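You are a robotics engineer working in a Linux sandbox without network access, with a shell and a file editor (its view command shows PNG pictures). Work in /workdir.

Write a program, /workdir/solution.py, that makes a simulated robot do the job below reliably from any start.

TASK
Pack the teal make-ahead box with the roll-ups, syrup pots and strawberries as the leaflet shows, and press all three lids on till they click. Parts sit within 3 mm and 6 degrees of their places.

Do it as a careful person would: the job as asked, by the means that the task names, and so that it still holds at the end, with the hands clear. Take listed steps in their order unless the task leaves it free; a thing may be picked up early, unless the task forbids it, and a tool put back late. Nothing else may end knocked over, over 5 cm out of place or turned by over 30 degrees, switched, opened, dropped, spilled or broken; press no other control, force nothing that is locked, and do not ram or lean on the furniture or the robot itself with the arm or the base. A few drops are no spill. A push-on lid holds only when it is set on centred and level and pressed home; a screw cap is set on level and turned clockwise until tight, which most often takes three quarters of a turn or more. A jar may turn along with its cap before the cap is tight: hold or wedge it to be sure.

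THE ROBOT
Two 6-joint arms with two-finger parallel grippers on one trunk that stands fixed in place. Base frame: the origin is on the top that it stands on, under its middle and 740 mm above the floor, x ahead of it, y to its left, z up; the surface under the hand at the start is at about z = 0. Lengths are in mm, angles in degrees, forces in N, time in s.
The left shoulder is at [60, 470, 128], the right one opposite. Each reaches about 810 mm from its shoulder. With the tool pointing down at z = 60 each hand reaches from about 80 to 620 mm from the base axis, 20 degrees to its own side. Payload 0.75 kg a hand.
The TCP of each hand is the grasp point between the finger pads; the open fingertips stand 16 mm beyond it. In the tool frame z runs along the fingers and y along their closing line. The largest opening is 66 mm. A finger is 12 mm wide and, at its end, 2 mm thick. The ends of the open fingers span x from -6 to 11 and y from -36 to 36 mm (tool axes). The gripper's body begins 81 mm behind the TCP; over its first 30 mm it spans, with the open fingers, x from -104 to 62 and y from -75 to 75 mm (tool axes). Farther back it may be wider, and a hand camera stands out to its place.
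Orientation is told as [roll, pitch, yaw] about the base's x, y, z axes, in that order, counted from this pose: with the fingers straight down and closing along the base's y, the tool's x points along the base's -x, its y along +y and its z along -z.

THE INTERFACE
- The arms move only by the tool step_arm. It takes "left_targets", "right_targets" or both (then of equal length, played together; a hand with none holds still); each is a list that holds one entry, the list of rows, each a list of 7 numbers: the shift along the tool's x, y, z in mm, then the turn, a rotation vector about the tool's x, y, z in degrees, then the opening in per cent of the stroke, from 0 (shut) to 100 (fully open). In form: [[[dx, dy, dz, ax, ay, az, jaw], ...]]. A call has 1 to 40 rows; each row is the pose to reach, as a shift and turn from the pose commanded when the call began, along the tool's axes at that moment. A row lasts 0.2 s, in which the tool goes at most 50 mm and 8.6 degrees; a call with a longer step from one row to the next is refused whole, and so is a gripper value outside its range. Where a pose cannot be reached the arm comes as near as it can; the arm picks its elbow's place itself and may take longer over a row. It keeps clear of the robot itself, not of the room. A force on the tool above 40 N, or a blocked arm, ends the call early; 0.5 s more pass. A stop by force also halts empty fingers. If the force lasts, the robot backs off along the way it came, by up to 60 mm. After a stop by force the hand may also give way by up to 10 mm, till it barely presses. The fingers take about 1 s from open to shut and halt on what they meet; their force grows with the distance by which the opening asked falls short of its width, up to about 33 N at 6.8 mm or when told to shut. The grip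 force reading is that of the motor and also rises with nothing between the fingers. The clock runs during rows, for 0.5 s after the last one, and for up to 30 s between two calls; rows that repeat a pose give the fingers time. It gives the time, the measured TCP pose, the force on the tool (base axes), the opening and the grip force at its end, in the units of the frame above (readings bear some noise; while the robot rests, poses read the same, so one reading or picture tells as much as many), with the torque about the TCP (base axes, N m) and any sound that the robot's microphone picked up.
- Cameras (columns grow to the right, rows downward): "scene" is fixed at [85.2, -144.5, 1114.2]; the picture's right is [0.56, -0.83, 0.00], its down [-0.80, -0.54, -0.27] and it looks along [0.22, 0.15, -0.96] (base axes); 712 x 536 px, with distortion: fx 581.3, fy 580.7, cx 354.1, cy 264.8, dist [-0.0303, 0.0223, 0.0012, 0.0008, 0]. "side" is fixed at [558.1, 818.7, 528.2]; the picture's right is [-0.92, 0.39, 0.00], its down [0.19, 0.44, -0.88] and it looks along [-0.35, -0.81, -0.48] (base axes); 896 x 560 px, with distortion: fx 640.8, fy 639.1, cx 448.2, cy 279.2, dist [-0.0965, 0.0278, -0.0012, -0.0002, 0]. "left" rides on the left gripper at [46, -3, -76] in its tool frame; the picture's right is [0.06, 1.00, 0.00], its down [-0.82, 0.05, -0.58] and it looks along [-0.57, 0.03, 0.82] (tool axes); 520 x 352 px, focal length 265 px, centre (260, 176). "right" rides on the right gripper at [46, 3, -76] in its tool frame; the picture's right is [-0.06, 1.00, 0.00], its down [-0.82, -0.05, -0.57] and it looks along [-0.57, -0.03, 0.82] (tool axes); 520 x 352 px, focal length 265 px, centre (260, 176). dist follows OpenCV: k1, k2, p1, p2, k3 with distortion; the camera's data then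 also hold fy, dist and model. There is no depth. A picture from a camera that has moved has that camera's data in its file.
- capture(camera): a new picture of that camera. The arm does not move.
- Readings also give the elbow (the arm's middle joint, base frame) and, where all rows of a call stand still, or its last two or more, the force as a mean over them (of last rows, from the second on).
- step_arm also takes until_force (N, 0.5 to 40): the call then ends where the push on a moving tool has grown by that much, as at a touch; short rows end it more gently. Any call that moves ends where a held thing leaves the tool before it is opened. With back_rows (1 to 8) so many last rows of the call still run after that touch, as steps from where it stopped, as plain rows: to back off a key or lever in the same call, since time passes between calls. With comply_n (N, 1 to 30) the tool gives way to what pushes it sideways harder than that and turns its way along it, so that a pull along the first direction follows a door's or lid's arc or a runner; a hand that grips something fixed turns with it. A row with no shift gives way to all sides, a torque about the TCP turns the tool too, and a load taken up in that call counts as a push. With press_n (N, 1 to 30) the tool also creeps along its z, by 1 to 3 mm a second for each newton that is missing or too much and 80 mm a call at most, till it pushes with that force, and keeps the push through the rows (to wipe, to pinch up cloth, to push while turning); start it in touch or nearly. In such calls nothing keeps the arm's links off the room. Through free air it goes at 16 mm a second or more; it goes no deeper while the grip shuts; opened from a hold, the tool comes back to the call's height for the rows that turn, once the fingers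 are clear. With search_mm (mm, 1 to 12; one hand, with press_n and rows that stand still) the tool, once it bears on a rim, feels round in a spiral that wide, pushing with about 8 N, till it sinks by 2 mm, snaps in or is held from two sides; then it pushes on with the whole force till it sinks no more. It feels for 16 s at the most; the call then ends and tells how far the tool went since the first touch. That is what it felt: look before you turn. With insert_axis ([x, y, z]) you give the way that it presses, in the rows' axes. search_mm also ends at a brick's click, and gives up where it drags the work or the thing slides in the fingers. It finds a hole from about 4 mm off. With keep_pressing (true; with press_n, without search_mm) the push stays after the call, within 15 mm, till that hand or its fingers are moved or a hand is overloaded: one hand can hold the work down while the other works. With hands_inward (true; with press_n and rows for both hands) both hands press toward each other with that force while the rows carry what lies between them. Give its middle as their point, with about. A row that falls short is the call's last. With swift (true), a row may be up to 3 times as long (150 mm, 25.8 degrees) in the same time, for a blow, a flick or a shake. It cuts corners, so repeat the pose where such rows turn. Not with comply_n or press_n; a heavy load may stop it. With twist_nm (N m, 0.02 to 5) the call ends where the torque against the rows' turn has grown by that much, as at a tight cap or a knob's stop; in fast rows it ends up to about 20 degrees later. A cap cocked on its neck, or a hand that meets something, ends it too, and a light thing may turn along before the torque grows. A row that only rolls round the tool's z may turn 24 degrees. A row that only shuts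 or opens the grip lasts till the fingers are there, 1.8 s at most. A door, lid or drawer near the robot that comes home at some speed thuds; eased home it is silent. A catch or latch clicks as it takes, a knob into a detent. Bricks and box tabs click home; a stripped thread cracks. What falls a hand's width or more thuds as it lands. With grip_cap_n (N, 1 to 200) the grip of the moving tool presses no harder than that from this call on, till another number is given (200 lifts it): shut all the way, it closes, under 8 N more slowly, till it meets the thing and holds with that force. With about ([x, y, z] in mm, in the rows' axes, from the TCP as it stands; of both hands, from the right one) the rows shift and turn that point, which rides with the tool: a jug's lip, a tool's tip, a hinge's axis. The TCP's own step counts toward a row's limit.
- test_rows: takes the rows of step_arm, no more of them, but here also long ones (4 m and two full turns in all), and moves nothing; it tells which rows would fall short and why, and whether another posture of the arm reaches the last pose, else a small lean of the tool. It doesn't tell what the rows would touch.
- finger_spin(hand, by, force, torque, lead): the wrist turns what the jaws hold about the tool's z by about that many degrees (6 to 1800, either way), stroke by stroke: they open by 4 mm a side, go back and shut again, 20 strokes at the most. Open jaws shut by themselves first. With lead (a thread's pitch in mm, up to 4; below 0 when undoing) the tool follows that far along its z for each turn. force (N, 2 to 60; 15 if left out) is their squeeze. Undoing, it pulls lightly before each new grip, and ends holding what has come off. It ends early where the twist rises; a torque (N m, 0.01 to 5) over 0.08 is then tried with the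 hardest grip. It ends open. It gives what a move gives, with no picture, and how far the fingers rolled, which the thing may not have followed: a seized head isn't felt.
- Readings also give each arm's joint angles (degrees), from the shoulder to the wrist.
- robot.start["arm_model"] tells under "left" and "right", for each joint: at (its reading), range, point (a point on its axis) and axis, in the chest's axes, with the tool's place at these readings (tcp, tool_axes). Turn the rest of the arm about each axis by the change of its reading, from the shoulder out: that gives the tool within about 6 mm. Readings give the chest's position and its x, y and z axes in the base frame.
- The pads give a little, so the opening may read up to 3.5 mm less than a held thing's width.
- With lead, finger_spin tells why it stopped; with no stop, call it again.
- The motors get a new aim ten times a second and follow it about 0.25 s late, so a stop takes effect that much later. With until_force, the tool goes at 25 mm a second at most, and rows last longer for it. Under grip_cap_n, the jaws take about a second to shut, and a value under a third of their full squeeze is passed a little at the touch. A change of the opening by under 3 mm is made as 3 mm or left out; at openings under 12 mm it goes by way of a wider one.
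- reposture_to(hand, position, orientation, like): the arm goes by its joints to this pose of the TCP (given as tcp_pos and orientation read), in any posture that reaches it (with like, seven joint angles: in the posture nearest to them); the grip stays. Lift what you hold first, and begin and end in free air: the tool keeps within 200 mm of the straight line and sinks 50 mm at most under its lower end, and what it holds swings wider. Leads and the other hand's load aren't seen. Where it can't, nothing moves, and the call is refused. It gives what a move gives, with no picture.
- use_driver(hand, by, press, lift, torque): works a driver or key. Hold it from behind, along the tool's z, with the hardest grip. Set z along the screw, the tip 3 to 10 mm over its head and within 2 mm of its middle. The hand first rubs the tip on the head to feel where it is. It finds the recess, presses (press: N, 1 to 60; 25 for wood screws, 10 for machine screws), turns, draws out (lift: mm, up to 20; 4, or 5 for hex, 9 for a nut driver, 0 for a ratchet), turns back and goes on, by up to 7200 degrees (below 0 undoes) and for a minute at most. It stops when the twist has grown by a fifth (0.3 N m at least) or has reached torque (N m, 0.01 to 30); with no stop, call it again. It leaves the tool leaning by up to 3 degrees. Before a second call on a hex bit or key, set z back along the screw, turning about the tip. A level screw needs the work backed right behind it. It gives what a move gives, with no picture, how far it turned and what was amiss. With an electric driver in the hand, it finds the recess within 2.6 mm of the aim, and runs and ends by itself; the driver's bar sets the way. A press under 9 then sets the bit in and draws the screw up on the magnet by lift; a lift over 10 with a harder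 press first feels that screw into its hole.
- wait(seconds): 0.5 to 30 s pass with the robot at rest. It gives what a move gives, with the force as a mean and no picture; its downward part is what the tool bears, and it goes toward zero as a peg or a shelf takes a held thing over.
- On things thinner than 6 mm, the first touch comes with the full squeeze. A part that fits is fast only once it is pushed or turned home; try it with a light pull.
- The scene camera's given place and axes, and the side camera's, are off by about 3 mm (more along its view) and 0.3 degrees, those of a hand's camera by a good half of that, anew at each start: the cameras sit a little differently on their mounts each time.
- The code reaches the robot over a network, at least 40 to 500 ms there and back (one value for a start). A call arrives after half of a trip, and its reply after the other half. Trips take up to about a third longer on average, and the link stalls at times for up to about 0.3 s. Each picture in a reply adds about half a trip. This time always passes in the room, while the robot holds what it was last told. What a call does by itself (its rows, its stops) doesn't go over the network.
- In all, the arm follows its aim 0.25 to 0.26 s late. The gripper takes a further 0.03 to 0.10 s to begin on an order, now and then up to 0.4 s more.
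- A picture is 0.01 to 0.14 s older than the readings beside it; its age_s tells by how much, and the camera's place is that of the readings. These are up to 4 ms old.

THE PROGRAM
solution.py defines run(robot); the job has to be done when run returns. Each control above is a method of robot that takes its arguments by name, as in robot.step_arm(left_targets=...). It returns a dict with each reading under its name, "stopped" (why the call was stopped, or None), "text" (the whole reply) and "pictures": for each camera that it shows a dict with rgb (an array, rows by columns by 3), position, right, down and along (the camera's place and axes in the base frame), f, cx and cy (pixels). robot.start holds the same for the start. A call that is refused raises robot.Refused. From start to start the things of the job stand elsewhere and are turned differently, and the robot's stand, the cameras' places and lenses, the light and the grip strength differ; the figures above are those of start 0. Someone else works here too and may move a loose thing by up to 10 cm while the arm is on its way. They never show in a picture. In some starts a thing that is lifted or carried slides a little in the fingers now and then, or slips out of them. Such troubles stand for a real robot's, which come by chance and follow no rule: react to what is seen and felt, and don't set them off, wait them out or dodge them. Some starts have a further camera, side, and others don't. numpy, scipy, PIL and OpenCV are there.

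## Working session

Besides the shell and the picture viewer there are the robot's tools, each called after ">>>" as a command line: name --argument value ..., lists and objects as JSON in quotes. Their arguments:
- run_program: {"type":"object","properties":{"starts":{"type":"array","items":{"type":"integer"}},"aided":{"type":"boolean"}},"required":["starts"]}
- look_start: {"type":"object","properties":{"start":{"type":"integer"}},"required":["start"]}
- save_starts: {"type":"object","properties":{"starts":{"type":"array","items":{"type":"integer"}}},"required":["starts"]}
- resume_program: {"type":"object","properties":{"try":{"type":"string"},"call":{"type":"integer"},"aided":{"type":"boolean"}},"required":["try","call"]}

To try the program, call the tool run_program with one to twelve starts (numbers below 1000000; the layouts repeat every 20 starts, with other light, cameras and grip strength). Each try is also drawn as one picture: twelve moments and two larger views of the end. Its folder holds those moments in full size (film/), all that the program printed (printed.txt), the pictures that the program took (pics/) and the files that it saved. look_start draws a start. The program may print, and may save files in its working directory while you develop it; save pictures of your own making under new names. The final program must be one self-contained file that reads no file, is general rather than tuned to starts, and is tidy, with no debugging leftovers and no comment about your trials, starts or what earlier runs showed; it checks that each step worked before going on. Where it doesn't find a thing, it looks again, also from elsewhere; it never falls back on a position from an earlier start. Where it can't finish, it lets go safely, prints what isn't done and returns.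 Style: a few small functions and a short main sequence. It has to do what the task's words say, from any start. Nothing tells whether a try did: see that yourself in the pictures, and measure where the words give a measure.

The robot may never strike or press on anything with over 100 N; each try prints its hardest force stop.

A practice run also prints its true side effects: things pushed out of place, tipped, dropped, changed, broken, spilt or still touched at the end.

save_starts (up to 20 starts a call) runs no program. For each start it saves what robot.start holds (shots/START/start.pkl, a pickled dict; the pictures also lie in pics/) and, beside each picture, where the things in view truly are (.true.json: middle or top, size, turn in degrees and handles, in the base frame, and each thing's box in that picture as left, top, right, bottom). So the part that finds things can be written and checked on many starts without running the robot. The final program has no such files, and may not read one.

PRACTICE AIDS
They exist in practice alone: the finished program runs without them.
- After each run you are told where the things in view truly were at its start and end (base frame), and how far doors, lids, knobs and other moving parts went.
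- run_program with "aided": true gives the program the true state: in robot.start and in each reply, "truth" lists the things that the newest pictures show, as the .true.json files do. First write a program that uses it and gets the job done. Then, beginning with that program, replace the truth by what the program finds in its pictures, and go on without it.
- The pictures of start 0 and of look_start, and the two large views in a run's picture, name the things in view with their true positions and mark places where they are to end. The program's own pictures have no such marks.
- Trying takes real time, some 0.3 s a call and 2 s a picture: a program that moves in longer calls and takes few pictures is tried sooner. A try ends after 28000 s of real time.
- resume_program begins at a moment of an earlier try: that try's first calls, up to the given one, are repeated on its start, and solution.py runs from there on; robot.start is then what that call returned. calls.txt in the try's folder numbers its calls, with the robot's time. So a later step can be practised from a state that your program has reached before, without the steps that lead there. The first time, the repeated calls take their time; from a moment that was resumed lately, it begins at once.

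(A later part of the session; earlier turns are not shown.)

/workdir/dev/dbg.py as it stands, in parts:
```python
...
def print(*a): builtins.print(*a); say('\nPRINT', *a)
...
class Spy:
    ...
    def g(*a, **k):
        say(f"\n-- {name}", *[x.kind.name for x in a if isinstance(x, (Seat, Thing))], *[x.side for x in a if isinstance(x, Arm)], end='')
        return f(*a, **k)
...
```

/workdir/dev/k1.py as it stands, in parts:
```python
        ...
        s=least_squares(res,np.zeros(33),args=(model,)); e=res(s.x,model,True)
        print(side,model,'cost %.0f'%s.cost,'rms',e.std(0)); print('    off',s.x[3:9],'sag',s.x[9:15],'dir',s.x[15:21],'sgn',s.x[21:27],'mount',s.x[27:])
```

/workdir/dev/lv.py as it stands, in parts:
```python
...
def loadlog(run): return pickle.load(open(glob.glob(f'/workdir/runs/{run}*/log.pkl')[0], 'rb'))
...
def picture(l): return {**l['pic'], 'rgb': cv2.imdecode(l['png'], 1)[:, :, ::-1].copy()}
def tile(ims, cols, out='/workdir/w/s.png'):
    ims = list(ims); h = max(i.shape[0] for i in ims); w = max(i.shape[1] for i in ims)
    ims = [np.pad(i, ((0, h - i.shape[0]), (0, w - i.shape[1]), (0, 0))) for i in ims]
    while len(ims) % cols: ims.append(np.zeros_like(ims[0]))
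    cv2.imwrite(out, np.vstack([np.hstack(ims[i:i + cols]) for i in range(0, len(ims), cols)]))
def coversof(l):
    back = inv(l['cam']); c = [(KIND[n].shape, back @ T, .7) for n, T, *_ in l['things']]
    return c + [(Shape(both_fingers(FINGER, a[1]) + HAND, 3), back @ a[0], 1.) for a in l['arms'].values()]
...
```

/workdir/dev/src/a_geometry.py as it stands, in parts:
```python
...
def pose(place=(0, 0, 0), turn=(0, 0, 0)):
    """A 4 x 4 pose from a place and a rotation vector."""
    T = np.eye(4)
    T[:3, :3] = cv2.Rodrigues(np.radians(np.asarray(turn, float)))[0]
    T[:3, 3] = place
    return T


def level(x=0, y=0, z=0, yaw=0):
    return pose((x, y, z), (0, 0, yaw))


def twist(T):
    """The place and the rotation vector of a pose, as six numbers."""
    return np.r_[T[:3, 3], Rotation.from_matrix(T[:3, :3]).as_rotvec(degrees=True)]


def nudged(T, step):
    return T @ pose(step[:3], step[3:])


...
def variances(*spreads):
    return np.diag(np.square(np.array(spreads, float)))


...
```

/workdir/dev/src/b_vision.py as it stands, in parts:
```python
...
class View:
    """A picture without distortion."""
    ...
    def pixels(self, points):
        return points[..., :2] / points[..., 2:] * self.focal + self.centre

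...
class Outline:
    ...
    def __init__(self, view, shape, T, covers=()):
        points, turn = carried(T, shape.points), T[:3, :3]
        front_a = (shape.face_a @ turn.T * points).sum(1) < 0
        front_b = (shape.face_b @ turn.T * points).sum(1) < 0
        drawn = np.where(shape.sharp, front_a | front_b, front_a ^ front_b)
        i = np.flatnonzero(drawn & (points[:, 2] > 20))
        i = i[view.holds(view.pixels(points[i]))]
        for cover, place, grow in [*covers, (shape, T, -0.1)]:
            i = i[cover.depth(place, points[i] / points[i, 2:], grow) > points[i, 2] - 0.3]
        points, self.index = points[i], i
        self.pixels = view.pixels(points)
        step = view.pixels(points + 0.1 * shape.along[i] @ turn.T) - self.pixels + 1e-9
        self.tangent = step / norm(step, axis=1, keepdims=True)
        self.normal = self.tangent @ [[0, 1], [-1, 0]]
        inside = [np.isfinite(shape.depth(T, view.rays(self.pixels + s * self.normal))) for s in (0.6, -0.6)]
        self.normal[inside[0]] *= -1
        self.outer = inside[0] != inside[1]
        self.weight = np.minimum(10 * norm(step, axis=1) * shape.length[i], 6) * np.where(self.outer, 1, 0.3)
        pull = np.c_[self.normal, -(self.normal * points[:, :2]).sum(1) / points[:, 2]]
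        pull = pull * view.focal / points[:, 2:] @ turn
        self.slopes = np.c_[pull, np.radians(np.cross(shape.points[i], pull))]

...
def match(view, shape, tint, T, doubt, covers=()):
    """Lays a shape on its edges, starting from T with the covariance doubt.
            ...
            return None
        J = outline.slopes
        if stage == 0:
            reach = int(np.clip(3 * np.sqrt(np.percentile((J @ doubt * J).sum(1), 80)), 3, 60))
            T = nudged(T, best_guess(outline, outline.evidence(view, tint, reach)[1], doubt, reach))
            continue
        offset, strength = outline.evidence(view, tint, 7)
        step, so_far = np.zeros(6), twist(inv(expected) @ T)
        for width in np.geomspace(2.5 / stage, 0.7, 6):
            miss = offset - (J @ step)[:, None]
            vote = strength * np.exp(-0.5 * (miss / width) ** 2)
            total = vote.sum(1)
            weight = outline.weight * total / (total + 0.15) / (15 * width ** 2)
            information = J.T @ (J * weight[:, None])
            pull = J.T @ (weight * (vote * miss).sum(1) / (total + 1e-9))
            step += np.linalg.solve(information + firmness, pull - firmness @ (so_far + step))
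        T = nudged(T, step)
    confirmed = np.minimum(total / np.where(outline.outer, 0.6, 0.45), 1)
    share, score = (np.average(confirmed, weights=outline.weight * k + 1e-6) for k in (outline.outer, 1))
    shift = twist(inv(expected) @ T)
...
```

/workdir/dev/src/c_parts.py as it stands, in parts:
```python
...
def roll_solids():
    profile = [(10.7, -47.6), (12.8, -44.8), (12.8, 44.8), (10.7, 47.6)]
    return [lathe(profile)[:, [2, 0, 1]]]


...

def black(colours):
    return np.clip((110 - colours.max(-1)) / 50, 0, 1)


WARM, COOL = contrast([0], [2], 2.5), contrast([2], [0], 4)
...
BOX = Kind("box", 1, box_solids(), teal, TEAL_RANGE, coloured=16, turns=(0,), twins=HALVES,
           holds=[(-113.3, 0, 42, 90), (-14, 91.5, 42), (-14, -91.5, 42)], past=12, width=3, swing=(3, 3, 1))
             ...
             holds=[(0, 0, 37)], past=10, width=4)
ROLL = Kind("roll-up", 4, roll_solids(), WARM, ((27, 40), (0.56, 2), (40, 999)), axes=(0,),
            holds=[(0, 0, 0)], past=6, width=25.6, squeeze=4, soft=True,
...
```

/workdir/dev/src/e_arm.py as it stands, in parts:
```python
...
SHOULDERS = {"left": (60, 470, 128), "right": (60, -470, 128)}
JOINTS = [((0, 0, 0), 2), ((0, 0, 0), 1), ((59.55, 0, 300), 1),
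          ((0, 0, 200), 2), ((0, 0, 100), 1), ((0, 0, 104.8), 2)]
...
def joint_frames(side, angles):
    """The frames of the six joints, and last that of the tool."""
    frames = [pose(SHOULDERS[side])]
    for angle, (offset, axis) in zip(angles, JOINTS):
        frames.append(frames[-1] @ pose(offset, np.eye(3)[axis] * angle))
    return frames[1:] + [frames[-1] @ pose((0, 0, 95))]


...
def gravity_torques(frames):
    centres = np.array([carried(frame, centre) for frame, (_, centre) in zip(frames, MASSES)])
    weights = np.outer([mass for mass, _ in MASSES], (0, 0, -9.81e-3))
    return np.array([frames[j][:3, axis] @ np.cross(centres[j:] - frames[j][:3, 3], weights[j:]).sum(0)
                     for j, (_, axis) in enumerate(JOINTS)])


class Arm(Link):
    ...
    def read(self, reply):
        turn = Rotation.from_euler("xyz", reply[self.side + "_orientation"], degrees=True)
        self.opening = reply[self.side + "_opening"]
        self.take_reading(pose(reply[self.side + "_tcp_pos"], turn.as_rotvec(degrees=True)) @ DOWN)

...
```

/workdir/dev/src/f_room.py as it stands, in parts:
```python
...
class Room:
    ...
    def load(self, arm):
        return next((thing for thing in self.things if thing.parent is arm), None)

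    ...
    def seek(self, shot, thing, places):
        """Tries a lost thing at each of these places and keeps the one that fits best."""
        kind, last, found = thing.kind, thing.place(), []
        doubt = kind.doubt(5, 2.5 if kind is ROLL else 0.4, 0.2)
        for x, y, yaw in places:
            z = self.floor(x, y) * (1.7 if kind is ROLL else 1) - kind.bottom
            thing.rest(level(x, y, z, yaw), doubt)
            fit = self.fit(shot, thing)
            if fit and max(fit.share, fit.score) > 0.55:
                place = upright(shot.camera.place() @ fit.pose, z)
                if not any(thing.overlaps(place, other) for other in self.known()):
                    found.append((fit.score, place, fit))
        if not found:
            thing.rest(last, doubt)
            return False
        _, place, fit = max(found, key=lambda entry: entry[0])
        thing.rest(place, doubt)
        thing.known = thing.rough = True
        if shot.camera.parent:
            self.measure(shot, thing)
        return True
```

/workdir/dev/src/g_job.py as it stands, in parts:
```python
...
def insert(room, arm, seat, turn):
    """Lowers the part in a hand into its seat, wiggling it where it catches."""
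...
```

View /workdir/w/s.png

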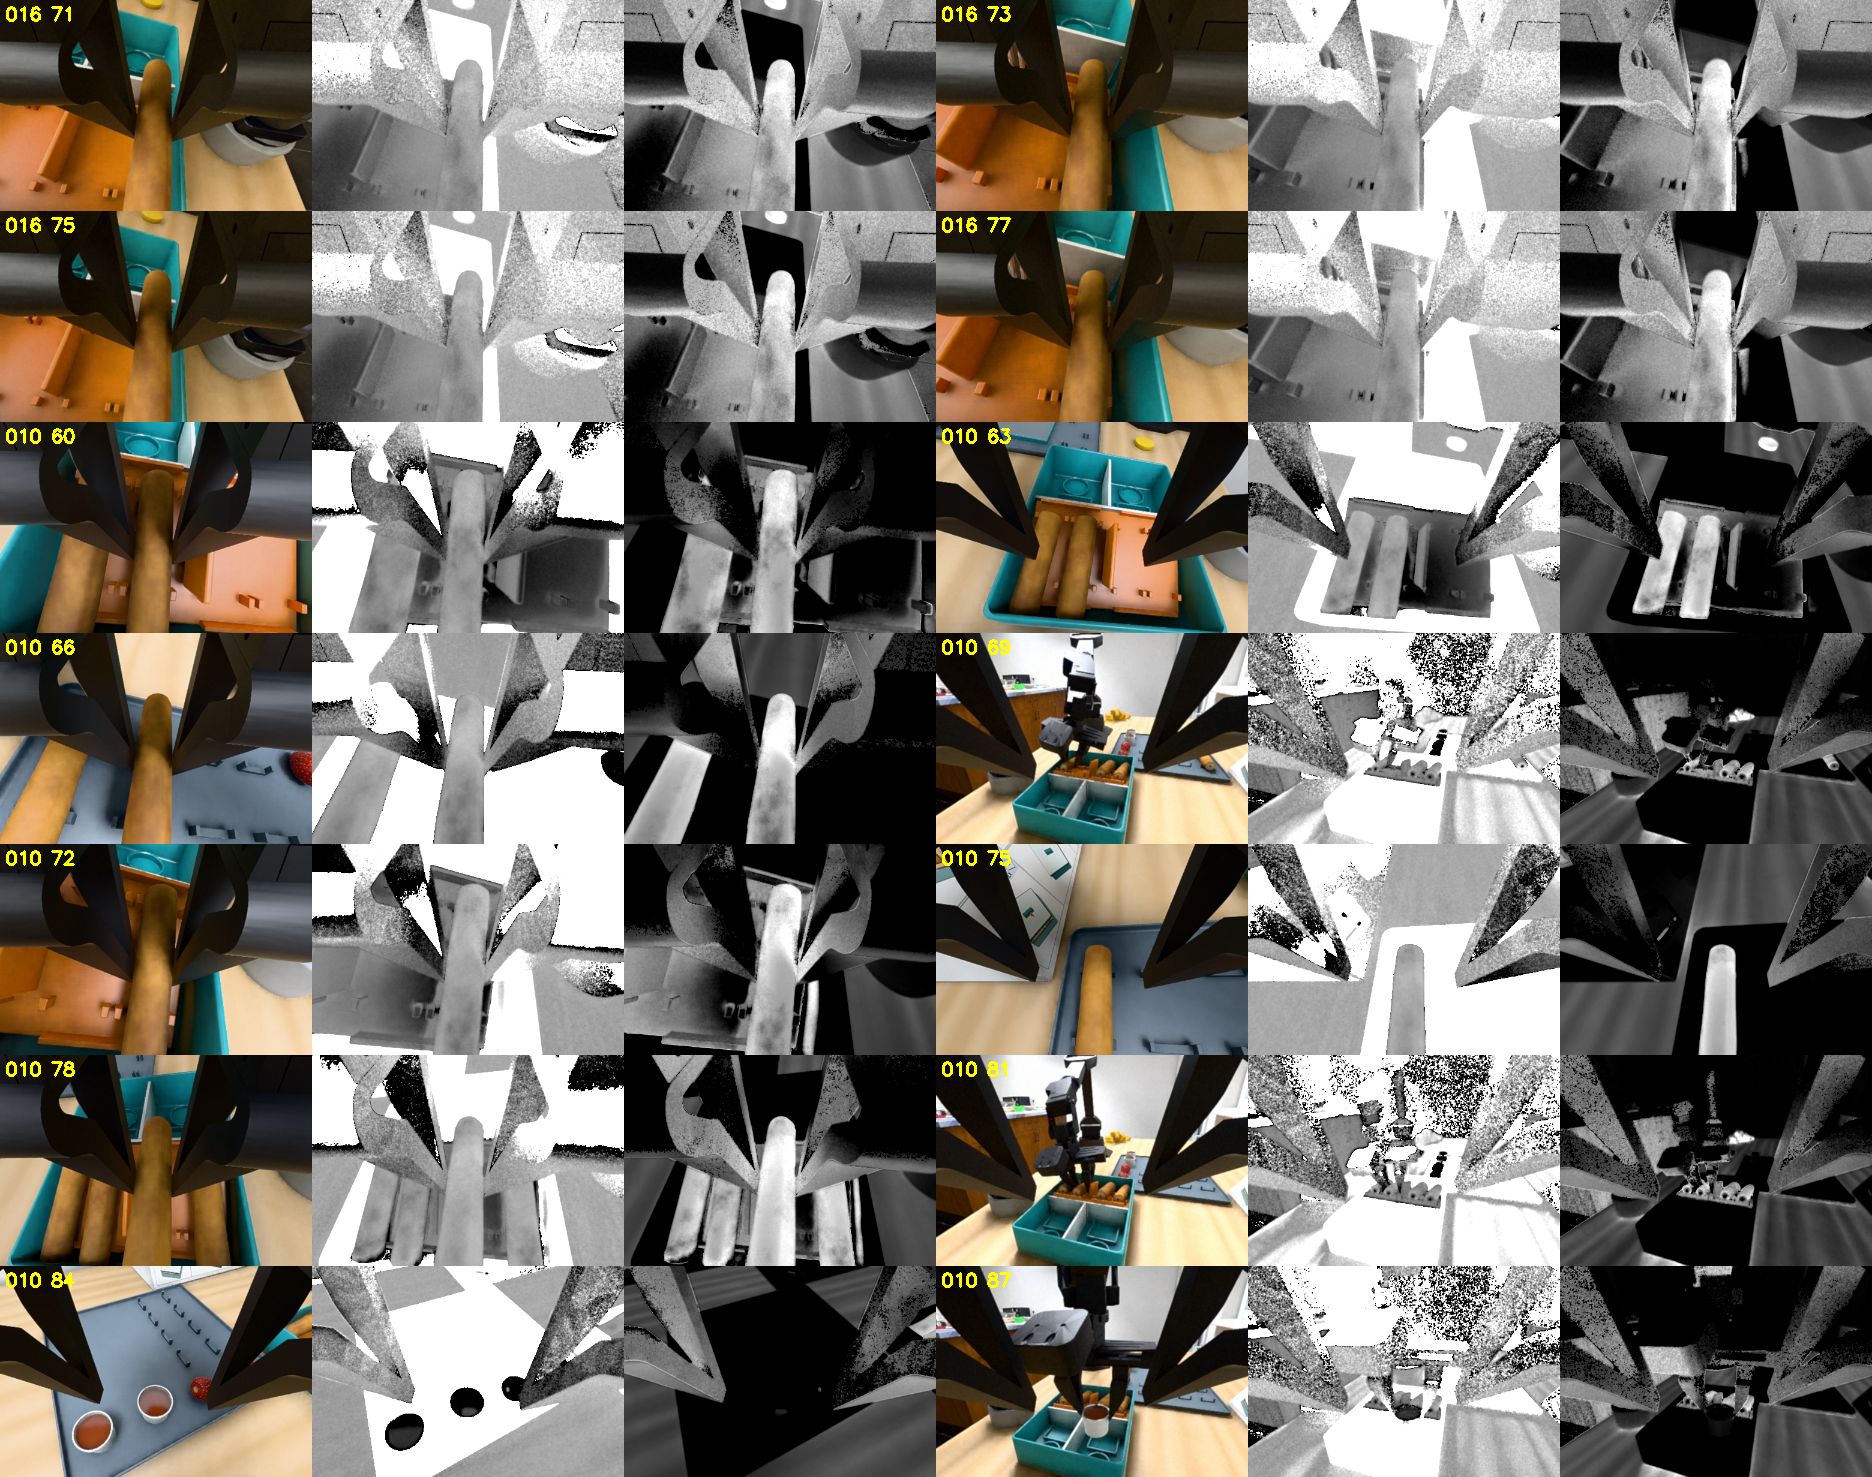

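```bash
cd /workdir; python3 - <<'E'
p='dev/src/c_parts.py'; s=open(p).read()
s=s.replace('''def black(colours):''','''def golden(colours):
    red, green, blue = np.moveaxis(colours, -1, 0)
    return np.clip(np.minimum(WARM(colours), 7.5 * (green - blue) / (abs(red - blue) + 3) - 2.7), -0.3, 2)


def black(colours):''')
s=s.replace("roll_solids(), WARM,","roll_solids(), golden,")
open(p,'w').write(s)
p='dev/src/b_vision.py'; s=open(p).read()
s=s.replace("""        self.pixels = view.pixels(points)
""","""        self.pixels, self.play = view.pixels(points), 0.3 * view.focal / points[:, 2]
""")
s=s.replace("""        for width in np.geomspace(2.5 / stage, 0.7, 6):
            miss = offset - (J @ step)[:, None]
            vote = strength * np.exp(-0.5 * (miss / width) ** 2)
""","""        for blur in np.geomspace(2.5 / stage, 0.6, 6):
            miss, width = offset - (J @ step)[:, None], np.hypot(blur, outline.play)
            vote = strength * np.exp(-0.5 * (miss / width[:, None]) ** 2)
""")
open(p,'w').write(s)
p='dev/src/f_room.py'; s=open(p).read()
s=s.replace("""        thing.known = thing.rough = True
""","""        thing.known, thing.rough = True, kind is not BOX
""")
open(p,'w').write(s)
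E
python3 dev/replay.py 016 200; grep -E "^LOOK" w/trace.txt | python3 -c "
import sys,re
for l in sys.stdin:
    h,t=l.split(':',1); print(h, '; '.join(p for p in t.strip().split('; ') if '<' in p and 'pot NO' not in p)[:200])"
```

```text
LOOK 1 #5 scene 12.8s 
LOOK 2 #7 left 1.0s box <0.85/0.76/1 0.84/0.75/1> d[-1.5  1.1 -0.  -0.  -0.  -0.7] ERR(2.0 7.1 -0.0|-0.8)
LOOK 3 #9 left 1.0s box <0.63/0.69/14 0.62/0.69/10> d[ 5.8  3.7 -0.   0.1 -0.1  0.4] ERR(5.8 1.7 -0.1|-0.6)
LOOK 4 #12 left 0.8s box <0.66/0.65/1 0.82/0.65/2> ERR(5.8 0.6 -0.3|-0.7); long divider NO <0.27/0.37/0>
LOOK 5 #14 left 0.8s 
LOOK 6 #18 right 1.3s box <0.92/0.86/4 0.92/0.86/3> d[ 1.6 -2.8 -0.   0.   0.  -0.3] ERR(3.9 0.4 -0.4|-0.9); rack NO <0.55/0.58/12>
LOOK 7 #20 right 0.8s box <0.68/0.72/18 0.68/0.72/16> d[-3.2  5.7 -0.  -0.1  0.1  0.8] ERR(8.7 4.1 -0.3|-0.3); box lid NO <0.01/0.01/0>
LOOK 8 #22 right 1.3s box <0.97/0.91/4 0.98/0.92/1> ERR(8.2 3.7 -0.2|-0.3)
LOOK 9 #24 right 0.3s 
LOOK 10 #28 left 0.7s box <0.99/0.96/3 0.99/0.97/1> ERR(8.5 2.3 -0.3|-0.5); rack NO <0.00/0.35/0>
LOOK 11 #30 left 0.4s box <0.98/0.95/2 0.98/0.94/1> ERR(8.9 2.1 -0.3|-0.5)
LOOK 12 #36 left 0.3s box <0.85/0.85/0 0.87/0.87/0> ERR(8.9 1.1 1.5|-0.4)
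LOOK 13 #39 right 0.8s box <0.91/0.86/15 0.93/0.86/1> d[ 0.5 -0.5 -2.1  0.3  1.1 -0.2] ERR(9.1 2.7 0.8|-0.1)
LOOK 14 #40 left 0.2s box <0.83/0.83/0 0.88/0.88/0> ERR(8.8 3.2 0.5|-0.1)
LOOK 15 #43 right 0.9s box <0.86/0.85/7 0.87/0.86/0> ERR(8.8 2.1 0.3|-0.0)
LOOK 16 #44 left 0.2s box <0.88/0.88/0 0.93/0.92/0> ERR(9.3 2.4 -0.3|-0.0)
LOOK 17 #47 right 0.9s box <0.94/0.89/2 0.94/0.90/0> ERR(9.1 2.7 -0.7|0.1); strawberry NO <0.49/0.49/0>
LOOK 18 #48 left 0.2s box <0.90/0.88/1 0.92/0.92/0> ERR(8.9 2.6 -1.3|0.0)
LOOK 19 #53 left 0.5s box <0.97/0.93/3 0.97/0.93/3> ERR(10.1 1.5 -0.2|0.4)
LOOK 20 #55 left 0.4s box <0.98/0.96/0 0.98/0.96/0> ERR(10.2 1.5 -0.2|0.4); roll-up NO <0.32/0.34/0>; roll-up NO <0.48/0.50/1>
LOOK 21 #58 right 0.6s long divider <0.89/0.87/2 0.87/0.85/0 0.91/0.89/0> ERR(9.6 -0.2 0.5|-0.1)
LOOK 22 #60 right 0.5s long divider <0.90/0.89/3 0.87/0.87/0 0.90/0.89/0> ERR(9.4 0.1 0.6|-0.1)
LOOK 23 #66 right 0.4s long divider <0.79/0.81/1 0.79/0.81/0> ERR(8.7 -0.0 1.0|-0.2)
LOOK 24 #69 left 0.9s box <0.92/0.80/1 0.93/0.81/1> ERR(10.2 0.9 -0.2|0.2); long divider <0.94/0.91/0 0.94/0.91/0> ERR(10.8 0.3 0.2|0.1)
LOOK 25 #70 right 0.6s box <0.97/0.85/3 0.98/0.85/1> ERR(10.3 1.0 -0.2|0.2); long divider <0.97/0.97/0 0.98/0.98/0> ERR(10.3 0.9 -0.1|0.2)
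LOOK 26 #73 left 0.8s box <0.91/0.85/1 0.91/0.86/1> ERR(10.4 0.9 -0.1|0.2); long divider <0.93/0.92/0 0.93/0.92/0> ERR(10.4 1.0 0.2|0.1)
LOOK 27 #74 right 0.5s box <1.00/0.82/1 1.00/0.83/1> ERR(10.3 0.9 -0.1|0.2); long divider <0.97/0.96/0 0.98/0.97/0> ERR(9.6 0.8 -0.1|0.1)
LOOK 28 #77 left 0.5s long divider <0.94/0.92/1 0.94/0.92/0> ERR(10.6 1.1 0.4|0.1)
LOOK 29 #78 right 0.4s long divider <0.98/0.97/0 0.99/0.98/0> ERR(9.6 1.0 0.0|0.1)
LOOK 30 #83 right 0.5s long divider <0.98/0.97/1 0.99/0.99/0 0.99/0.98/0> ERR(9.4 1.5 -1.8|0.1)
LOOK 31 #85 right 0.4s long divider <0.98/0.98/1 0.99/0.99/1 0.99/0.98/0> ERR(9.0 1.2 -1.0|0.1)
LOOK 32 #86 left 0.7s long divider <0.95/0.91/1 0.96/0.90/0 0.94/0.89/0> ERR(9.5 1.1 -0.1|0.0)
LOOK 33 #89 right 0.7s short divider <0.97/0.97/0 0.97/0.97/0 0.97/0.97/0> ERR(9.2 0.7 0.5|-0.1)
LOOK 34 #91 right 0.4s short divider <1.00/0.96/0 1.00/0.96/0 0.99/0.97/0> ERR(9.2 0.7 0.4|-0.1)
LOOK 35 #97 right 0.2s short divider <0.69/0.72/0 0.71/0.74/0> ERR(8.9 0.9 0.3|-0.0)
LOOK 36 #100 left 0.9s box <0.96/0.87/1 0.95/0.86/1> ERR(10.1 1.0 -0.0|0.1); short divider <0.98/0.92/0 0.99/0.93/0> ERR(9.5 0.7 0.5|0.0)
LOOK 37 #101 right 0.6s box <0.96/0.92/2 0.98/0.92/0> ERR(10.0 0.9 -0.1|0.1); short divider <0.65/0.68/1 0.72/0.75/3> ERR(9.6 1.3 -0.2|0.1)
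LOOK 38 #104 left 0.8s box <0.96/0.88/1 0.96/0.88/0> ERR(10.0 0.9 -0.0|0.1); short divider <0.96/0.90/1 0.97/0.91/0> ERR(10.0 0.6 -0.5|0.2)
LOOK 39 #105 right 0.6s box <0.99/0.92/1 0.99/0.92/0> ERR(10.0 0.9 -0.0|0.1); short divider <0.83/0.83/2 0.85/0.85/2> ERR(9.9 1.0 -0.6|0.2)
LOOK 40 #108 left 0.6s short divider <0.96/0.91/1 0.97/0.92/0> ERR(9.8 -1.1 -0.8|0.4)
LOOK 41 #109 right 0.4s short divider <0.91/0.91/0 0.93/0.93/0> ERR(9.4 -0.6 0.4|0.4)
```

```bash
cd /workdir; cat > dev/s2.py <<'E'
"""collect box fits of a logged run for batch calibration"""
import sys; sys.path.insert(0,'dev')
from lv import *
run=sys.argv[1]; log=loadlog(run); out=[]; way={}; F={}
for l in log:
    if l['kind']=='move': way[l['side']]=l['way']; F[l['side']]=l['r'][l['side']+'_contact_force']
    if l['kind']!='look' or l['name']=='scene': continue
    b=[t for t in l['things'] if t[0]=='box'][0]
    tr=l['truth']; tb=[t for t in tr if t['name']=='make-ahead box']
    if b[2] or not b[3] or not tb: continue
    v=View(picture(l)); cov=coversof(l); k=[i for i,t in enumerate(l['things']) if t[0]=='box'][0]
    f=match(v,BOX.shape,teal,cov[k][1],variances(1.5,1.5,1.5,.5,.5,.5),cov[:k]+cov[k+1:])
    if f is None or f.share<.6: continue
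    held=[t[0] for t in l['things'] if t[2]==l['name']]
    out.append(dict(n=l['n'],side=l['name'],angles=l['arms'][l['name']][2],mount=l['arms'][l['name']][4],errors=l['arms'][l['name']][3],way=way[l['name']],fit=tuple(f),true=(*tb[0]['centre'][:2],tb[0]['yaw']),held=held))
pickle.dump(out,open(f'w/fits_{run}.pkl','wb')); print(len(out))
E
python3 dev/s2.py 016
cat > dev/s3.py <<'E'
import sys; sys.path.insert(0,'dev')
from lv import *
from scipy.optimize import least_squares
D=pickle.load(open(f'w/fits_{sys.argv[1]}.pkl','rb')); D=[d for d in D if d['n']<int(sys.argv[2])]
boxes=sorted({d['true'] for d in D}); print(boxes)
EX=dict(back=(6,.3),sagw=(3,1.),tilt=(3,.5),shift=(3,5),link=(4,2),focal=(1,.01),gain=(6,.01))
def solve(extra,pin=True,show=False):
    sig=np.r_[1.5,1.5,1.5,3,2,2.5,.05,.08,.2,.7,.7,1.8, 1,1,1,.25,.25,.25]; idx={}
    for e in extra: idx[e]=slice(len(sig),len(sig)+EX[e][0]); sig=np.r_[sig,[EX[e][1]]*EX[e][0]]
    n=len(sig); S=np.r_[sig,sig,np.tile([.3,.3,.3] if pin else [30,30,10],len(boxes))]
    M={s:[d for d in D if d['side']==s][-1]['mount'] for s in SHOULDERS}
    for d in D:
        d['tq']=gravity_torques(joint_frames(d['side'],d['angles'])); I=d['fit'][1]
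        C=inv(I+np.eye(6)*1e-4)+variances(.3,.3,.3,.08,.08,.08); d['W']=np.linalg.cholesky(inv(C)).T
    def res(x,raw=False):
        p=x*S; out=[]
        for d in D:
            q=p[:n] if d['side']=='left' else p[n:2*n]; g=lambda e:q[idx[e]] if e in idx else np.zeros(EX[e][0])
            a=d['angles']+q[:6]+np.r_[0,q[6:9]+(-.06,-.08,-.2),0,0]*d['tq']+g('back')*d['way']+np.r_[0,0,0,0,g('sagw')[1:]]*d['tq']+g('gain')*d['angles']
            T=pose(SHOULDERS[d['side']])@pose(q[9:12]+g('shift'),g('tilt')); L=g('link')
            for j,(ang,(off,ax)) in enumerate(zip(a,JOINTS)):
                off=np.array(off,float)+({2:(L[0],0,L[1]),3:(0,0,L[2]),5:(0,0,L[3])}.get(j,(0,0,0))); T=T@pose(off,np.eye(3)[ax]*ang)
            cam=nudged(T@pose((0,0,95))@M[d['side']],q[12:18]); k=boxes.index(d['true']); b=np.array(d['true'])+p[2*n+3*k:2*n+3*k+3]
            P=inv(cam)@level(b[0],b[1],0,b[2]); Fp=d['fit'][0].copy(); Fp[2,3]*=1+g('focal')[0]
            r=twist(inv(Fp)@P); out.append(r if raw else d['W']@r)
        return np.array(out) if raw else np.r_[np.concatenate(out),x]
    r=least_squares(res,np.zeros(len(S)),loss='soft_l1',f_scale=2.5); p=r.x*S
    print(extra,'pin' if pin else 'free','cost %.0f'%(2*r.cost),'dof',6*len(D),'box',p[2*n:].round(1))
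    for k in (0,n): print('    ',p[k:k+12].round(2),'|',p[k+12:k+18].round(1),'|',p[k+18:k+n].round(3))
    if show:
        for d,e,w in zip(D,res(r.x,True),res(r.x)[:6*len(D)].reshape(-1,6)):
            if w@w>8: print(d['n'],d['side'],d['angles'].round(),d['way'].round(),e.round(1),round(w@w),d['held'])
solve([],False); solve([],show=True)
for e in EX: solve([e])
E
python3 dev/s3.py 016 70
```

```text
103
[(184.0, 3.0, -90.0), (184.0, 4.0, -90.0), (185.0, 3.0, -90.0), (344.0, -11.0, -83.0)]
[] free cost 296 dof 342 box [11.2  0.8 -0.1 11.1  0.3 -0.1 10.3  0.8  0.  11.4  0.3 -0.7]
     [-0.92  0.49 -0.47  1.97 -2.81  0.35  0.04 -0.04 -0.07 -0.03  0.64  0.52] | [ 0.2 -0.2 -0.2 -0.  -0.  -0. ] | []
     [-0.55  0.39 -0.41  0.34 -1.41 -2.85  0.05  0.   -0.04  0.01 -0.64 -0.89] | [-0.6 -0.3 -0.8 -0.2  0.1  0.1] | []
[] pin cost 430 dof 342 box [ 0.4  0.2 -0.   0.3 -0.2  0.  -0.4  0.2  0.1  0.4  0.  -0.6]
     [ -0.96   0.35  -0.35   1.95  -2.87   0.27   0.05  -0.03  -0.07 -10.37   0.     0.36] | [ 0.1 -0.1 -0.3 -0.   0.   0. ] | []
     [-0.31  0.07 -0.07  0.37 -1.47 -2.72  0.07 -0.02 -0.04 -8.44 -0.9  -1.77] | [-0.4  0.2 -1.4 -0.2  0.1  0. ] | []
2 left [-59.   6.  84.   1.  78.   0.] [-1.  1. -1.  1. -1. -1.] [-2.3 -1.   2.7 -0.8  1.   0.3] 47 []
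3 left [-41.  15.  82. -17.  76.  59.] [ 1.  1. -1. -1.  1.  1.] [ 2.1 -0.5 -1.4 -0.2  0.5 -0.1] 51 []
4 left [-74.  11.  85.  14.  76. -60.] [-1.  1. -1.  1.  1. -1.] [ 0.  -0.5  0.4  0.3  0.3  0.2] 8 []
6 right [57.  6. 85. -1. 79.  0.] [ 1.  1. -1. -1. -1.  1.] [ 1.7 -1.2  2.2 -0.2 -1.3 -0.1] 47 []
7 right [ 74.  12.  86. -17.  74.  62.] [ 1.  1. -1. -1.  1.  1.] [-0.2  0.6  0.7  0.3 -0.4 -0.2] 14 []
42 right [ 71.  10.  93.  -1.  79. -17.] [-1. -1.  1. -0.  1. -1.] [-0.4 -0.2 -0.  -0.7  0.  -0. ] 9 []
43 right [ 73.  19.  92.  -1.  71. -15.] [ 1.  1. -1.  1. -1.  1.] [ 0.   0.2  0.3 -0.6  0.1  0.1] 12 []
46 left [-17.   7. 109.  -2.  67.  75.] [-1.  1.  1.  1. -1. -1.] [-0.2 -1.7 -1.5 -0.3 -0.3  0.1] 13 []
51 left [-71.  19.  90.  -2.  75.  18.] [-1.  1.  1. -0. -1.  1.] [ 2.   0.3 -0.7 -0.3 -0.1  0.7] 15 ['rack']
54 left [-69.  10.  95.  -2.  79.  19.] [ 1. -1.  1. -1.  1.  1.] [-0.8 -0.1  0.6 -0.5  0.1 -0.1] 13 []
55 left [-71.  19.  92.  -2.  72.  18.] [-1.  1. -1. -1. -1. -1.] [ 1.8 -0.2 -0.4 -0.3  0.3 -0.1] 15 []
64 left [-70.  10.  94.  -2.  80.  19.] [ 1. -1.  1. -1.  1.  1.] [-0.4 -0.2  0.8 -0.6  0.2 -0.1] 11 []
65 left [-71.  20.  92.  -2.  72.  18.] [-1.  1. -1. -1. -1. -1.] [ 2.  -0.1 -0.4 -0.4  0.3 -0.1] 16 []
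['back'] pin cost 415 dof 342 box [ 0.4  0.2 -0.1  0.3 -0.2  0.  -0.5  0.1  0.   0.4  0.1 -0.6]
     [ -0.97   0.39  -0.34   1.95  -2.85   0.29   0.04  -0.04  -0.09 -10.28  -0.05   0.17] | [ 0.2  0.1 -0.5 -0.   0.  -0. ] | [0.03 0.03 0.02 0.02 0.03 0.02]
     [-0.28  0.05 -0.23  0.37 -1.41 -2.66  0.07  0.02  0.09 -8.17 -0.82 -2.28] | [-0.4  0.2 -1.6 -0.2  0.   0. ] | [-0.02  0.01  0.02  0.02 -0.01 -0.06]
['sagw'] pin cost 430 dof 342 box [ 0.4  0.2 -0.   0.3 -0.2  0.  -0.4  0.2  0.1  0.4  0.  -0.6]
     [ -0.97   0.35  -0.46   1.95  -2.86   0.25   0.05  -0.01  -0.09 -10.34   0.01   0.  ] | [ 0.2  0.  -0.5 -0.   0.  -0. ] | [-0.   -0.24  0.05]
     [-0.31  0.07 -0.08  0.37 -1.47 -2.72  0.07 -0.02 -0.04 -8.41 -0.91 -1.76] | [-0.4  0.1 -1.4 -0.2  0.1  0. ] | [ 0.    0.01 -0.01]
['tilt'] pin cost 418 dof 342 box [ 0.4  0.2 -0.   0.3 -0.2  0.  -0.5  0.2  0.1  0.4 -0.  -0.7]
     [-0.88  0.04 -0.15  1.96 -2.86  0.29  0.06 -0.06 -0.07 -9.72 -0.26  0.41] | [-0.  -0.1 -0.4 -0.1  0.   0. ] | [ 0.15  0.24 -0.1 ]
     [-0.25 -0.12  0.01  0.32 -1.44 -2.66  0.09 -0.03 -0.01 -8.02 -0.78 -1.93] | [-0.3  0.1 -1.1 -0.1  0.   0. ] | [ 0.07  0.14 -0.03]
['shift'] pin cost 312 dof 342 box [ 0.2  0.1  0.   0.1 -0.3  0.1 -0.6  0.1  0.1  0.3  0.1 -0.6]
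     [-0.82  0.5  -0.52  1.97 -2.81  0.34  0.04 -0.03 -0.07 -0.17 -0.    0.06] | [ 0.2 -0.2 -0.2 -0.  -0.  -0. ] | [-11.81  -0.21   0.44]
     [-0.4   0.39 -0.42  0.34 -1.41 -2.85  0.05  0.   -0.05 -0.15 -0.03 -0.12] | [-0.6 -0.2 -0.9 -0.2  0.1  0.1] | [-9.7  -1.62 -0.93]
['link'] pin cost 420 dof 342 box [ 0.4  0.2 -0.   0.3 -0.1  0.  -0.4  0.1  0.1  0.5  0.  -0.6]
     [ -0.93  -0.28  -0.03   1.95  -2.92   0.31   0.08   0.02  -0.05 -10.8    0.17   0.22] | [ 0.2 -0.2 -0.1 -0.   0.   0. ] | [0.07 0.78 2.55 0.07]
     [-0.27  0.18 -0.02  0.39 -1.49 -2.67  0.06 -0.03  0.01 -8.05 -1.14 -2.54] | [-0.2 -0.4 -0.6 -0.2  0.  -0. ] | [ 0.28  1.08 -0.56 -0.97]
['focal'] pin cost 416 dof 342 box [ 0.4  0.1 -0.   0.4 -0.1  0.  -0.4  0.   0.   0.3  0.1 -0.6]
     [ -1.     0.32  -0.34   1.96  -2.91   0.24   0.05  -0.02  -0.12 -10.24  -0.14   0.29] | [0.2 0.1 0.7 0.  0.  0. ] | [-0.]
     [-0.23  0.13  0.    0.4  -1.48 -2.63  0.05 -0.01 -0.08 -7.3  -0.47 -1.52] | [-0.  -0.1  0.5 -0.2 -0.  -0. ] | [-0.01]
['gain'] pin cost 406 dof 342 box [ 0.4  0.1 -0.1  0.4 -0.2 -0.  -0.5  0.2 -0.   0.4  0.1 -0.7]
     [-0.79  0.23 -0.35  2.01 -3.59  0.24  0.02  0.03  0.04 -9.32 -1.06  0.24] | [ 0.4 -0.  -0.7 -0.  -0.  -0. ] | [0.   0.01 0.   0.   0.01 0.  ]
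     [-0.38 -0.   -0.44  0.37 -2.08 -2.59  0.03  0.06  0.13 -7.49 -0.11 -1.9 ] | [-0.3  0.2 -1.6 -0.2  0.   0. ] | [0.   0.01 0.   0.   0.01 0.  ]
```

```bash
cd /workdir; sed -i 's/^solve(\[\],False).*/solve([],False); solve(["shift"],show=True)/; /^for e in EX: solve/d' dev/s3.py; for r in 010 008 006 004; do python3 dev/s2.py $r && python3 dev/s3.py $r 50; done 2>&1 | cut -c1-200
```

```text
128
[(198.0, 5.0, -90.0), (198.0, 6.0, -90.0), (199.0, 4.0, -90.0), (271.0, -3.0, 164.0)]
[] free cost 383 dof 246 box [ 1.5 -5.8 -0.9  1.4 -3.4 -0.5  0.8 -5.7 -0.6  1.7 -4.7  0.1]
     [ 0.06  1.6  -1.7  -0.38  0.99 -2.77 -0.02  0.12 -0.27  0.01  0.75  1.48] | [ 1.2  1.3 -0.8 -0.1 -0.  -0.1] | []
     [ 0.89  1.14 -0.79 -5.2   1.79  1.96  0.01  0.01 -0.39 -0.01 -0.74 -1.14] | [ 0.2  0.1 -1.1 -0.1 -0.  -0. ] | []
['shift'] pin cost 406 dof 246 box [ 0.  -0.3 -0.3  0.   0.8 -0.1 -0.4 -0.5 -0.3  0.4  0.1  0.4]
     [ 0.31  1.61 -1.49 -0.4   0.89 -2.82 -0.02  0.09 -0.32 -0.06  0.09  0.33] | [ 1.   0.5 -0.  -0.1 -0.  -0.1] | [-3.16  4.81  2.61]
     [ 1.25  1.14 -0.78 -5.16  1.77  1.95  0.    0.01 -0.42  0.03  0.05 -0.06] | [ 0.3 -0.2 -0.5 -0.1 -0.  -0. ] | [ 1.72  2.4  -0.47]
2 left [-66.  -1.  92.   0.  77.   0.] [-1.  1. -1. -1. -1.  1.] [ 0.5 -2.6  2.  -0.2 -0.6  0.4] 48 []
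6 right [65. -2. 94. -0. 76.  0.] [ 1.  1. -1.  1. -1. -1.] [-0.3 -0.1  0.9 -1.  -0.6 -0. ] 31 []
7 right [ 84.   5.  94. -13.  71.  61.] [ 1.  1. -1. -1.  1.  1.] [ 1.6  0.7  2.3 -0.4 -0.6  0.3] 39 []
8 right [ 46.   5.  93.  22.  71. -65.] [-1.  1. -1.  1.  1. -1.] [ 0.7 -0.1 -2.1  0.2 -0.6 -0.1] 21 []
12 right [ 32. -11. 114.  41.  71. -89.] [-1. -1.  1.  1.  1. -1.] [ 0.8 -1.3 -3.8 -0.3 -0.1  0.2] 100 []
13 left [-32. -11. 114. -35.  72.  91.] [ 1.  1. -1. -1.  1.  1.] [-1.  -1.8 -1.7 -0.1  0.  -0. ] 52 []
20 right [65. 32. 68. 15. 83. 63.] [-1.  1.  1.  1. -1. -1.] [ 1.2  0.4 -1.9 -0.8  0.6 -0.1] 19 ['long divider']
33 right [ 70.  12.  93.   5.  73. -21.] [-1. -1.  1.  1.  1. -1.] [ 0.9 -0.2  0.2 -1.4 -0.3  0.1] 42 []
34 left [-10.   1. 107.   0.  71.  84.] [ 1.  1. -1.  1. -1. -1.] [ 2.1 -1.6 -0.6 -1.3 -0.3  0.2] 8 []
37 right [ 31. -10. 113.  41.  71. -89.] [-1. -0. -1.  1.  1. -1.] [-1.5 -0.3 -1.3 -0.5  0.2  0.5] 11 []
47 right [ 31. -10. 113.  41.  71. -89.] [-1. -0. -1.  1.  1. -1.] [-1.2  0.1  0.4 -0.5  0.3  0.4] 14 []
49 right [ 31. -10. 113.  41.  71. -89.] [-1. -0. -1.  1.  1. -1.] [-1.3  0.2  0.8 -0.4  0.5  0.3] 16 []
0
[]
Traceback (most recent call last):
  File "/workdir/dev/s3.py", line 33, in <module>
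    solve([],False); solve(["shift"],show=True)
    ~~~~~^^^^^^^^^^
  File "/workdir/dev/s3.py", line 11, in solve
    M={s:[d for d in D if d['side']==s][-1]['mount'] for s in SHOULDERS}
         ~~~~~~~~~~~~~~~~~~~~~~~~~~~~~~^^^^
IndexError: list index out of range
0
[]
Traceback (most recent call last):
  File "/workdir/dev/s3.py", line 33, in <module>
    solve([],False); solve(["shift"],show=True)
    ~~~~~^^^^^^^^^^
  File "/workdir/dev/s3.py", line 11, in solve
    M={s:[d for d in D if d['side']==s][-1]['mount'] for s in SHOULDERS}
         ~~~~~~~~~~~~~~~~~~~~~~~~~~~~~~^^^^
IndexError: list index out of range
0
[]
Traceback (most recent call last):
  File "/workdir/dev/s3.py", line 33, in <module>
    solve([],False); solve(["shift"],show=True)
    ~~~~~^^^^^^^^^^
  File "/workdir/dev/s3.py", line 11, in solve
    M={s:[d for d in D if d['side']==s][-1]['mount'] for s in SHOULDERS}
         ~~~~~~~~~~~~~~~~~~~~~~~~~~~~~~^^^^
IndexError: list index out of range
```

```bash
cd /workdir; python3 - <<'E'
import pickle,glob,numpy as np
log=pickle.load(open('runs/016_start40/log.pkl','rb')); s=log[0]['r']
for k,v in s.items():
    if k not in('pictures','truth','text'): print(k,v)
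for n in (0,13,7):
    s=pickle.load(open(f'shots/{n}/start.pkl','rb')); print(n,s['chest position'],s['arm_model']['left'])
E
```

```text
stopped None
clock 0.0
left_tcp_pos [340.3, 334.1, 306.9]
left_orientation [0.5, 0.8, -0.1]
left_contact_force [0.0, -0.7, -0.4]
left_torque [-0.02, 0.01, -0.01]
left_opening 66.1
left_grasp_force 0.0
left_joint angles [25.9, -6.7, 0.0, 82.5, -0.1, 105.2, 25.8]
left_elbow [81.1, 460.0, 432.9]
right_tcp_pos [288.4, -14.5, 219.6]
right_orientation [-0.8, 0.5, 0.2]
right_contact_force [0.3, -0.6, -0.4]
right_torque [-0.01, 0.03, 0.0]
right_opening 66.1
right_grasp_force 0.0
right_joint angles [63.3, 36.1, 0.0, 37.7, 0.1, 107.2, 63.1]
right_elbow [161.0, -269.0, 335.1]
chest position [0.1, 0.0, 128.0]
chest axes [[1.0, 0.0004, 0.0], [-0.0004, 1.0, 0.0], [0.0, 0.0, 1.0]]
arm_model {'left': {'at': [25.94, -6.72, 0.0, 82.47, -0.07, 105.17, 25.79], 'range': [[-175.0, 175.0], [-104.0, 70.0], [0.0, 0.0], [2.0, 178.0], [-175.0, 175.0], [-105.0, 126.0], [-175.0, 175.0]], 'point': [[60.0, 470.0, -48.0], [60.0, 470.0, 0.0], [60.0, 470.0, 0.0], [81.6, 459.5, 304.9], [255.9, 374.7, 354.2], [343.1, 332.3, 378.8], [341.6, 333.2, 274.1]], 'axis': [[0.0, 0.0, -1.0], [0.4374, 0.8993, 0.0], [0.0, 0.0, 0.0], [0.4374, 0.8993, 0.0], [-0.8716, 0.4239, -0.2462], [0.4371, 0.8994, 0.0012], [0.0139, -0.0081, 0.9999]], 'slides': [False, False, False, False, False, False, False], 'tcp': [340.4, 333.9, 179.1], 'tool_axes': [[-0.9999, 0.0015, 0.0131], [0.0016, 1.0, 0.0081], [-0.0131, 0.0081, -0.9999]]}, 'right': {'at': [63.32, 36.07, 0.0, 37.73, 0.09, 107.18, 63.1], 'range': [[-175.0, 175.0], [-104.0, 70.0], [0.0, 0.0], [2.0, 178.0], [-175.0, 175.0], [-105.0, 126.0], [-175.0, 175.0]], 'point': [[60.0, -470.0, -48.0], [60.0, -470.0, 0.0], [60.0, -470.0, 0.0], [160.9,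 -269.2, 207.5], [247.1, -97.6, 263.3], [290.3, -11.8, 291.2], [289.3, -13.3, 186.5]], 'axis': [[0.0, 0.0, 1.0], [-0.8935, 0.449, 0.0], [0.0, 0.0, 0.0], [-0.8935, 0.449, 0.0], [0.4311, 0.858, 0.2791], [-0.8937, 0.4486, 0.0015], [-0.009, -0.0145, -0.9999]], 'slides': [False, False, False, False, False, False, False], 'tcp': [288.5, -14.7, 91.5], 'tool_axes': [[-1.0, -0.0035, 0.0082], [-0.0037, 0.9999, -0.0144], [-0.0082, -0.0144, -0.9999]]}}
0 [0.1, 0.2, 127.9] {'at': [48.93, -5.24, 0.0, 77.09, -0.05, 109.0, 48.7], 'range': [[-175.0, 175.0], [-104.0, 70.0], [0.0, 0.0], [2.0, 178.0], [-175.0, 175.0], [-105.0, 126.0], [-175.0, 175.0]], 'point': [[60.0, 470.0, -48.0], [60.0, 470.0, 0.0], [60.0, 470.0, 0.0], [81.0, 445.9, 304.2], [205.8, 302.7, 366.5], [268.2, 231.0, 397.7], [267.3, 232.2, 292.9]], 'axis': [[0.0, 0.0, -1.0], [0.754, 0.6569, 0.0], [0.0, 0.0, 0.0], [0.754, 0.6569, 0.0], [-0.6242, 0.7164, -0.3115], [0.7538, 0.6571, 0.0008], [0.0091, -0.0116, 0.9999]], 'slides': [False, False, False, False, False, False, False], 'tcp': [266.5, 233.3, 198.0], 'tool_axes': [[-1.0, 0.003, 0.0083], [0.0031, 0.9999, 0.0116], [-0.0083, 0.0116, -0.9999]]}
13 [-0.1, 0.1, 128.1] {'at': [23.8, 1.38, 0.0, 89.45, -0.1, 90.12, 23.62], 'range': [[-175.0, 175.0], [-104.0, 70.0], [0.0, 0.0], [2.0, 178.0], [-175.0, 175.0], [-105.0, 126.0], [-175.0, 175.0]], 'point': [[60.0, 470.0, -48.0], [60.0, 470.0, 0.0], [60.0, 470.0, 0.0], [121.1, 443.1, 298.5], [304.0, 362.4, 295.6], [395.5, 322.0, 294.2], [394.0, 322.9, 189.4]], 'axis': [[0.0, 0.0, -1.0], [0.4035, 0.915, 0.0], [0.0, 0.0, 0.0], [0.4035, 0.915, 0.0], [-0.9149, 0.4035, 0.0145], [0.4036, 0.915, 0.0018], [0.0144, -0.0084, 0.9999]], 'slides': [False, False, False, False, False, False, False], 'tcp': [392.7, 323.7, 94.5], 'tool_axes': [[-0.9999,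 0.0024, 0.0137], [0.0025, 1.0, 0.0083], [-0.0137, 0.0084, -0.9999]]}
7 [0.1, 0.3, 127.9] {'at': [-0.87, -12.68, 0.0, 99.37, 0.02, 94.09, -1.14], 'range': [[-175.0, 175.0], [-104.0, 70.0], [0.0, 0.0], [2.0, 178.0], [-175.0, 175.0], [-105.0, 126.0], [-175.0, 175.0]], 'point': [[60.0, 470.0, -48.0], [60.0, 470.0, 0.0], [60.0, 470.0, 0.0], [52.3, 469.9, 305.8], [251.9, 472.9, 317.3], [351.7, 474.4, 323.1], [350.3, 474.4, 218.3]], 'axis': [[0.0, 0.0, -1.0], [-0.0152, 0.9999, 0.0], [0.0, 0.0, 0.0], [-0.0152, 0.9999, 0.0], [-0.9982, -0.0151, -0.0576], [-0.0151, 0.9999, -0.0003], [0.0138, 0.0005, 0.9999]], 'slides': [False, False, False, False, False, False, False], 'tcp': [349.1, 474.3, 123.3], 'tool_axes': [[-0.9999, 0.0039, 0.013], [0.0039, 1.0, -0.0006], [-0.013, -0.0005, -0.9999]]}
```

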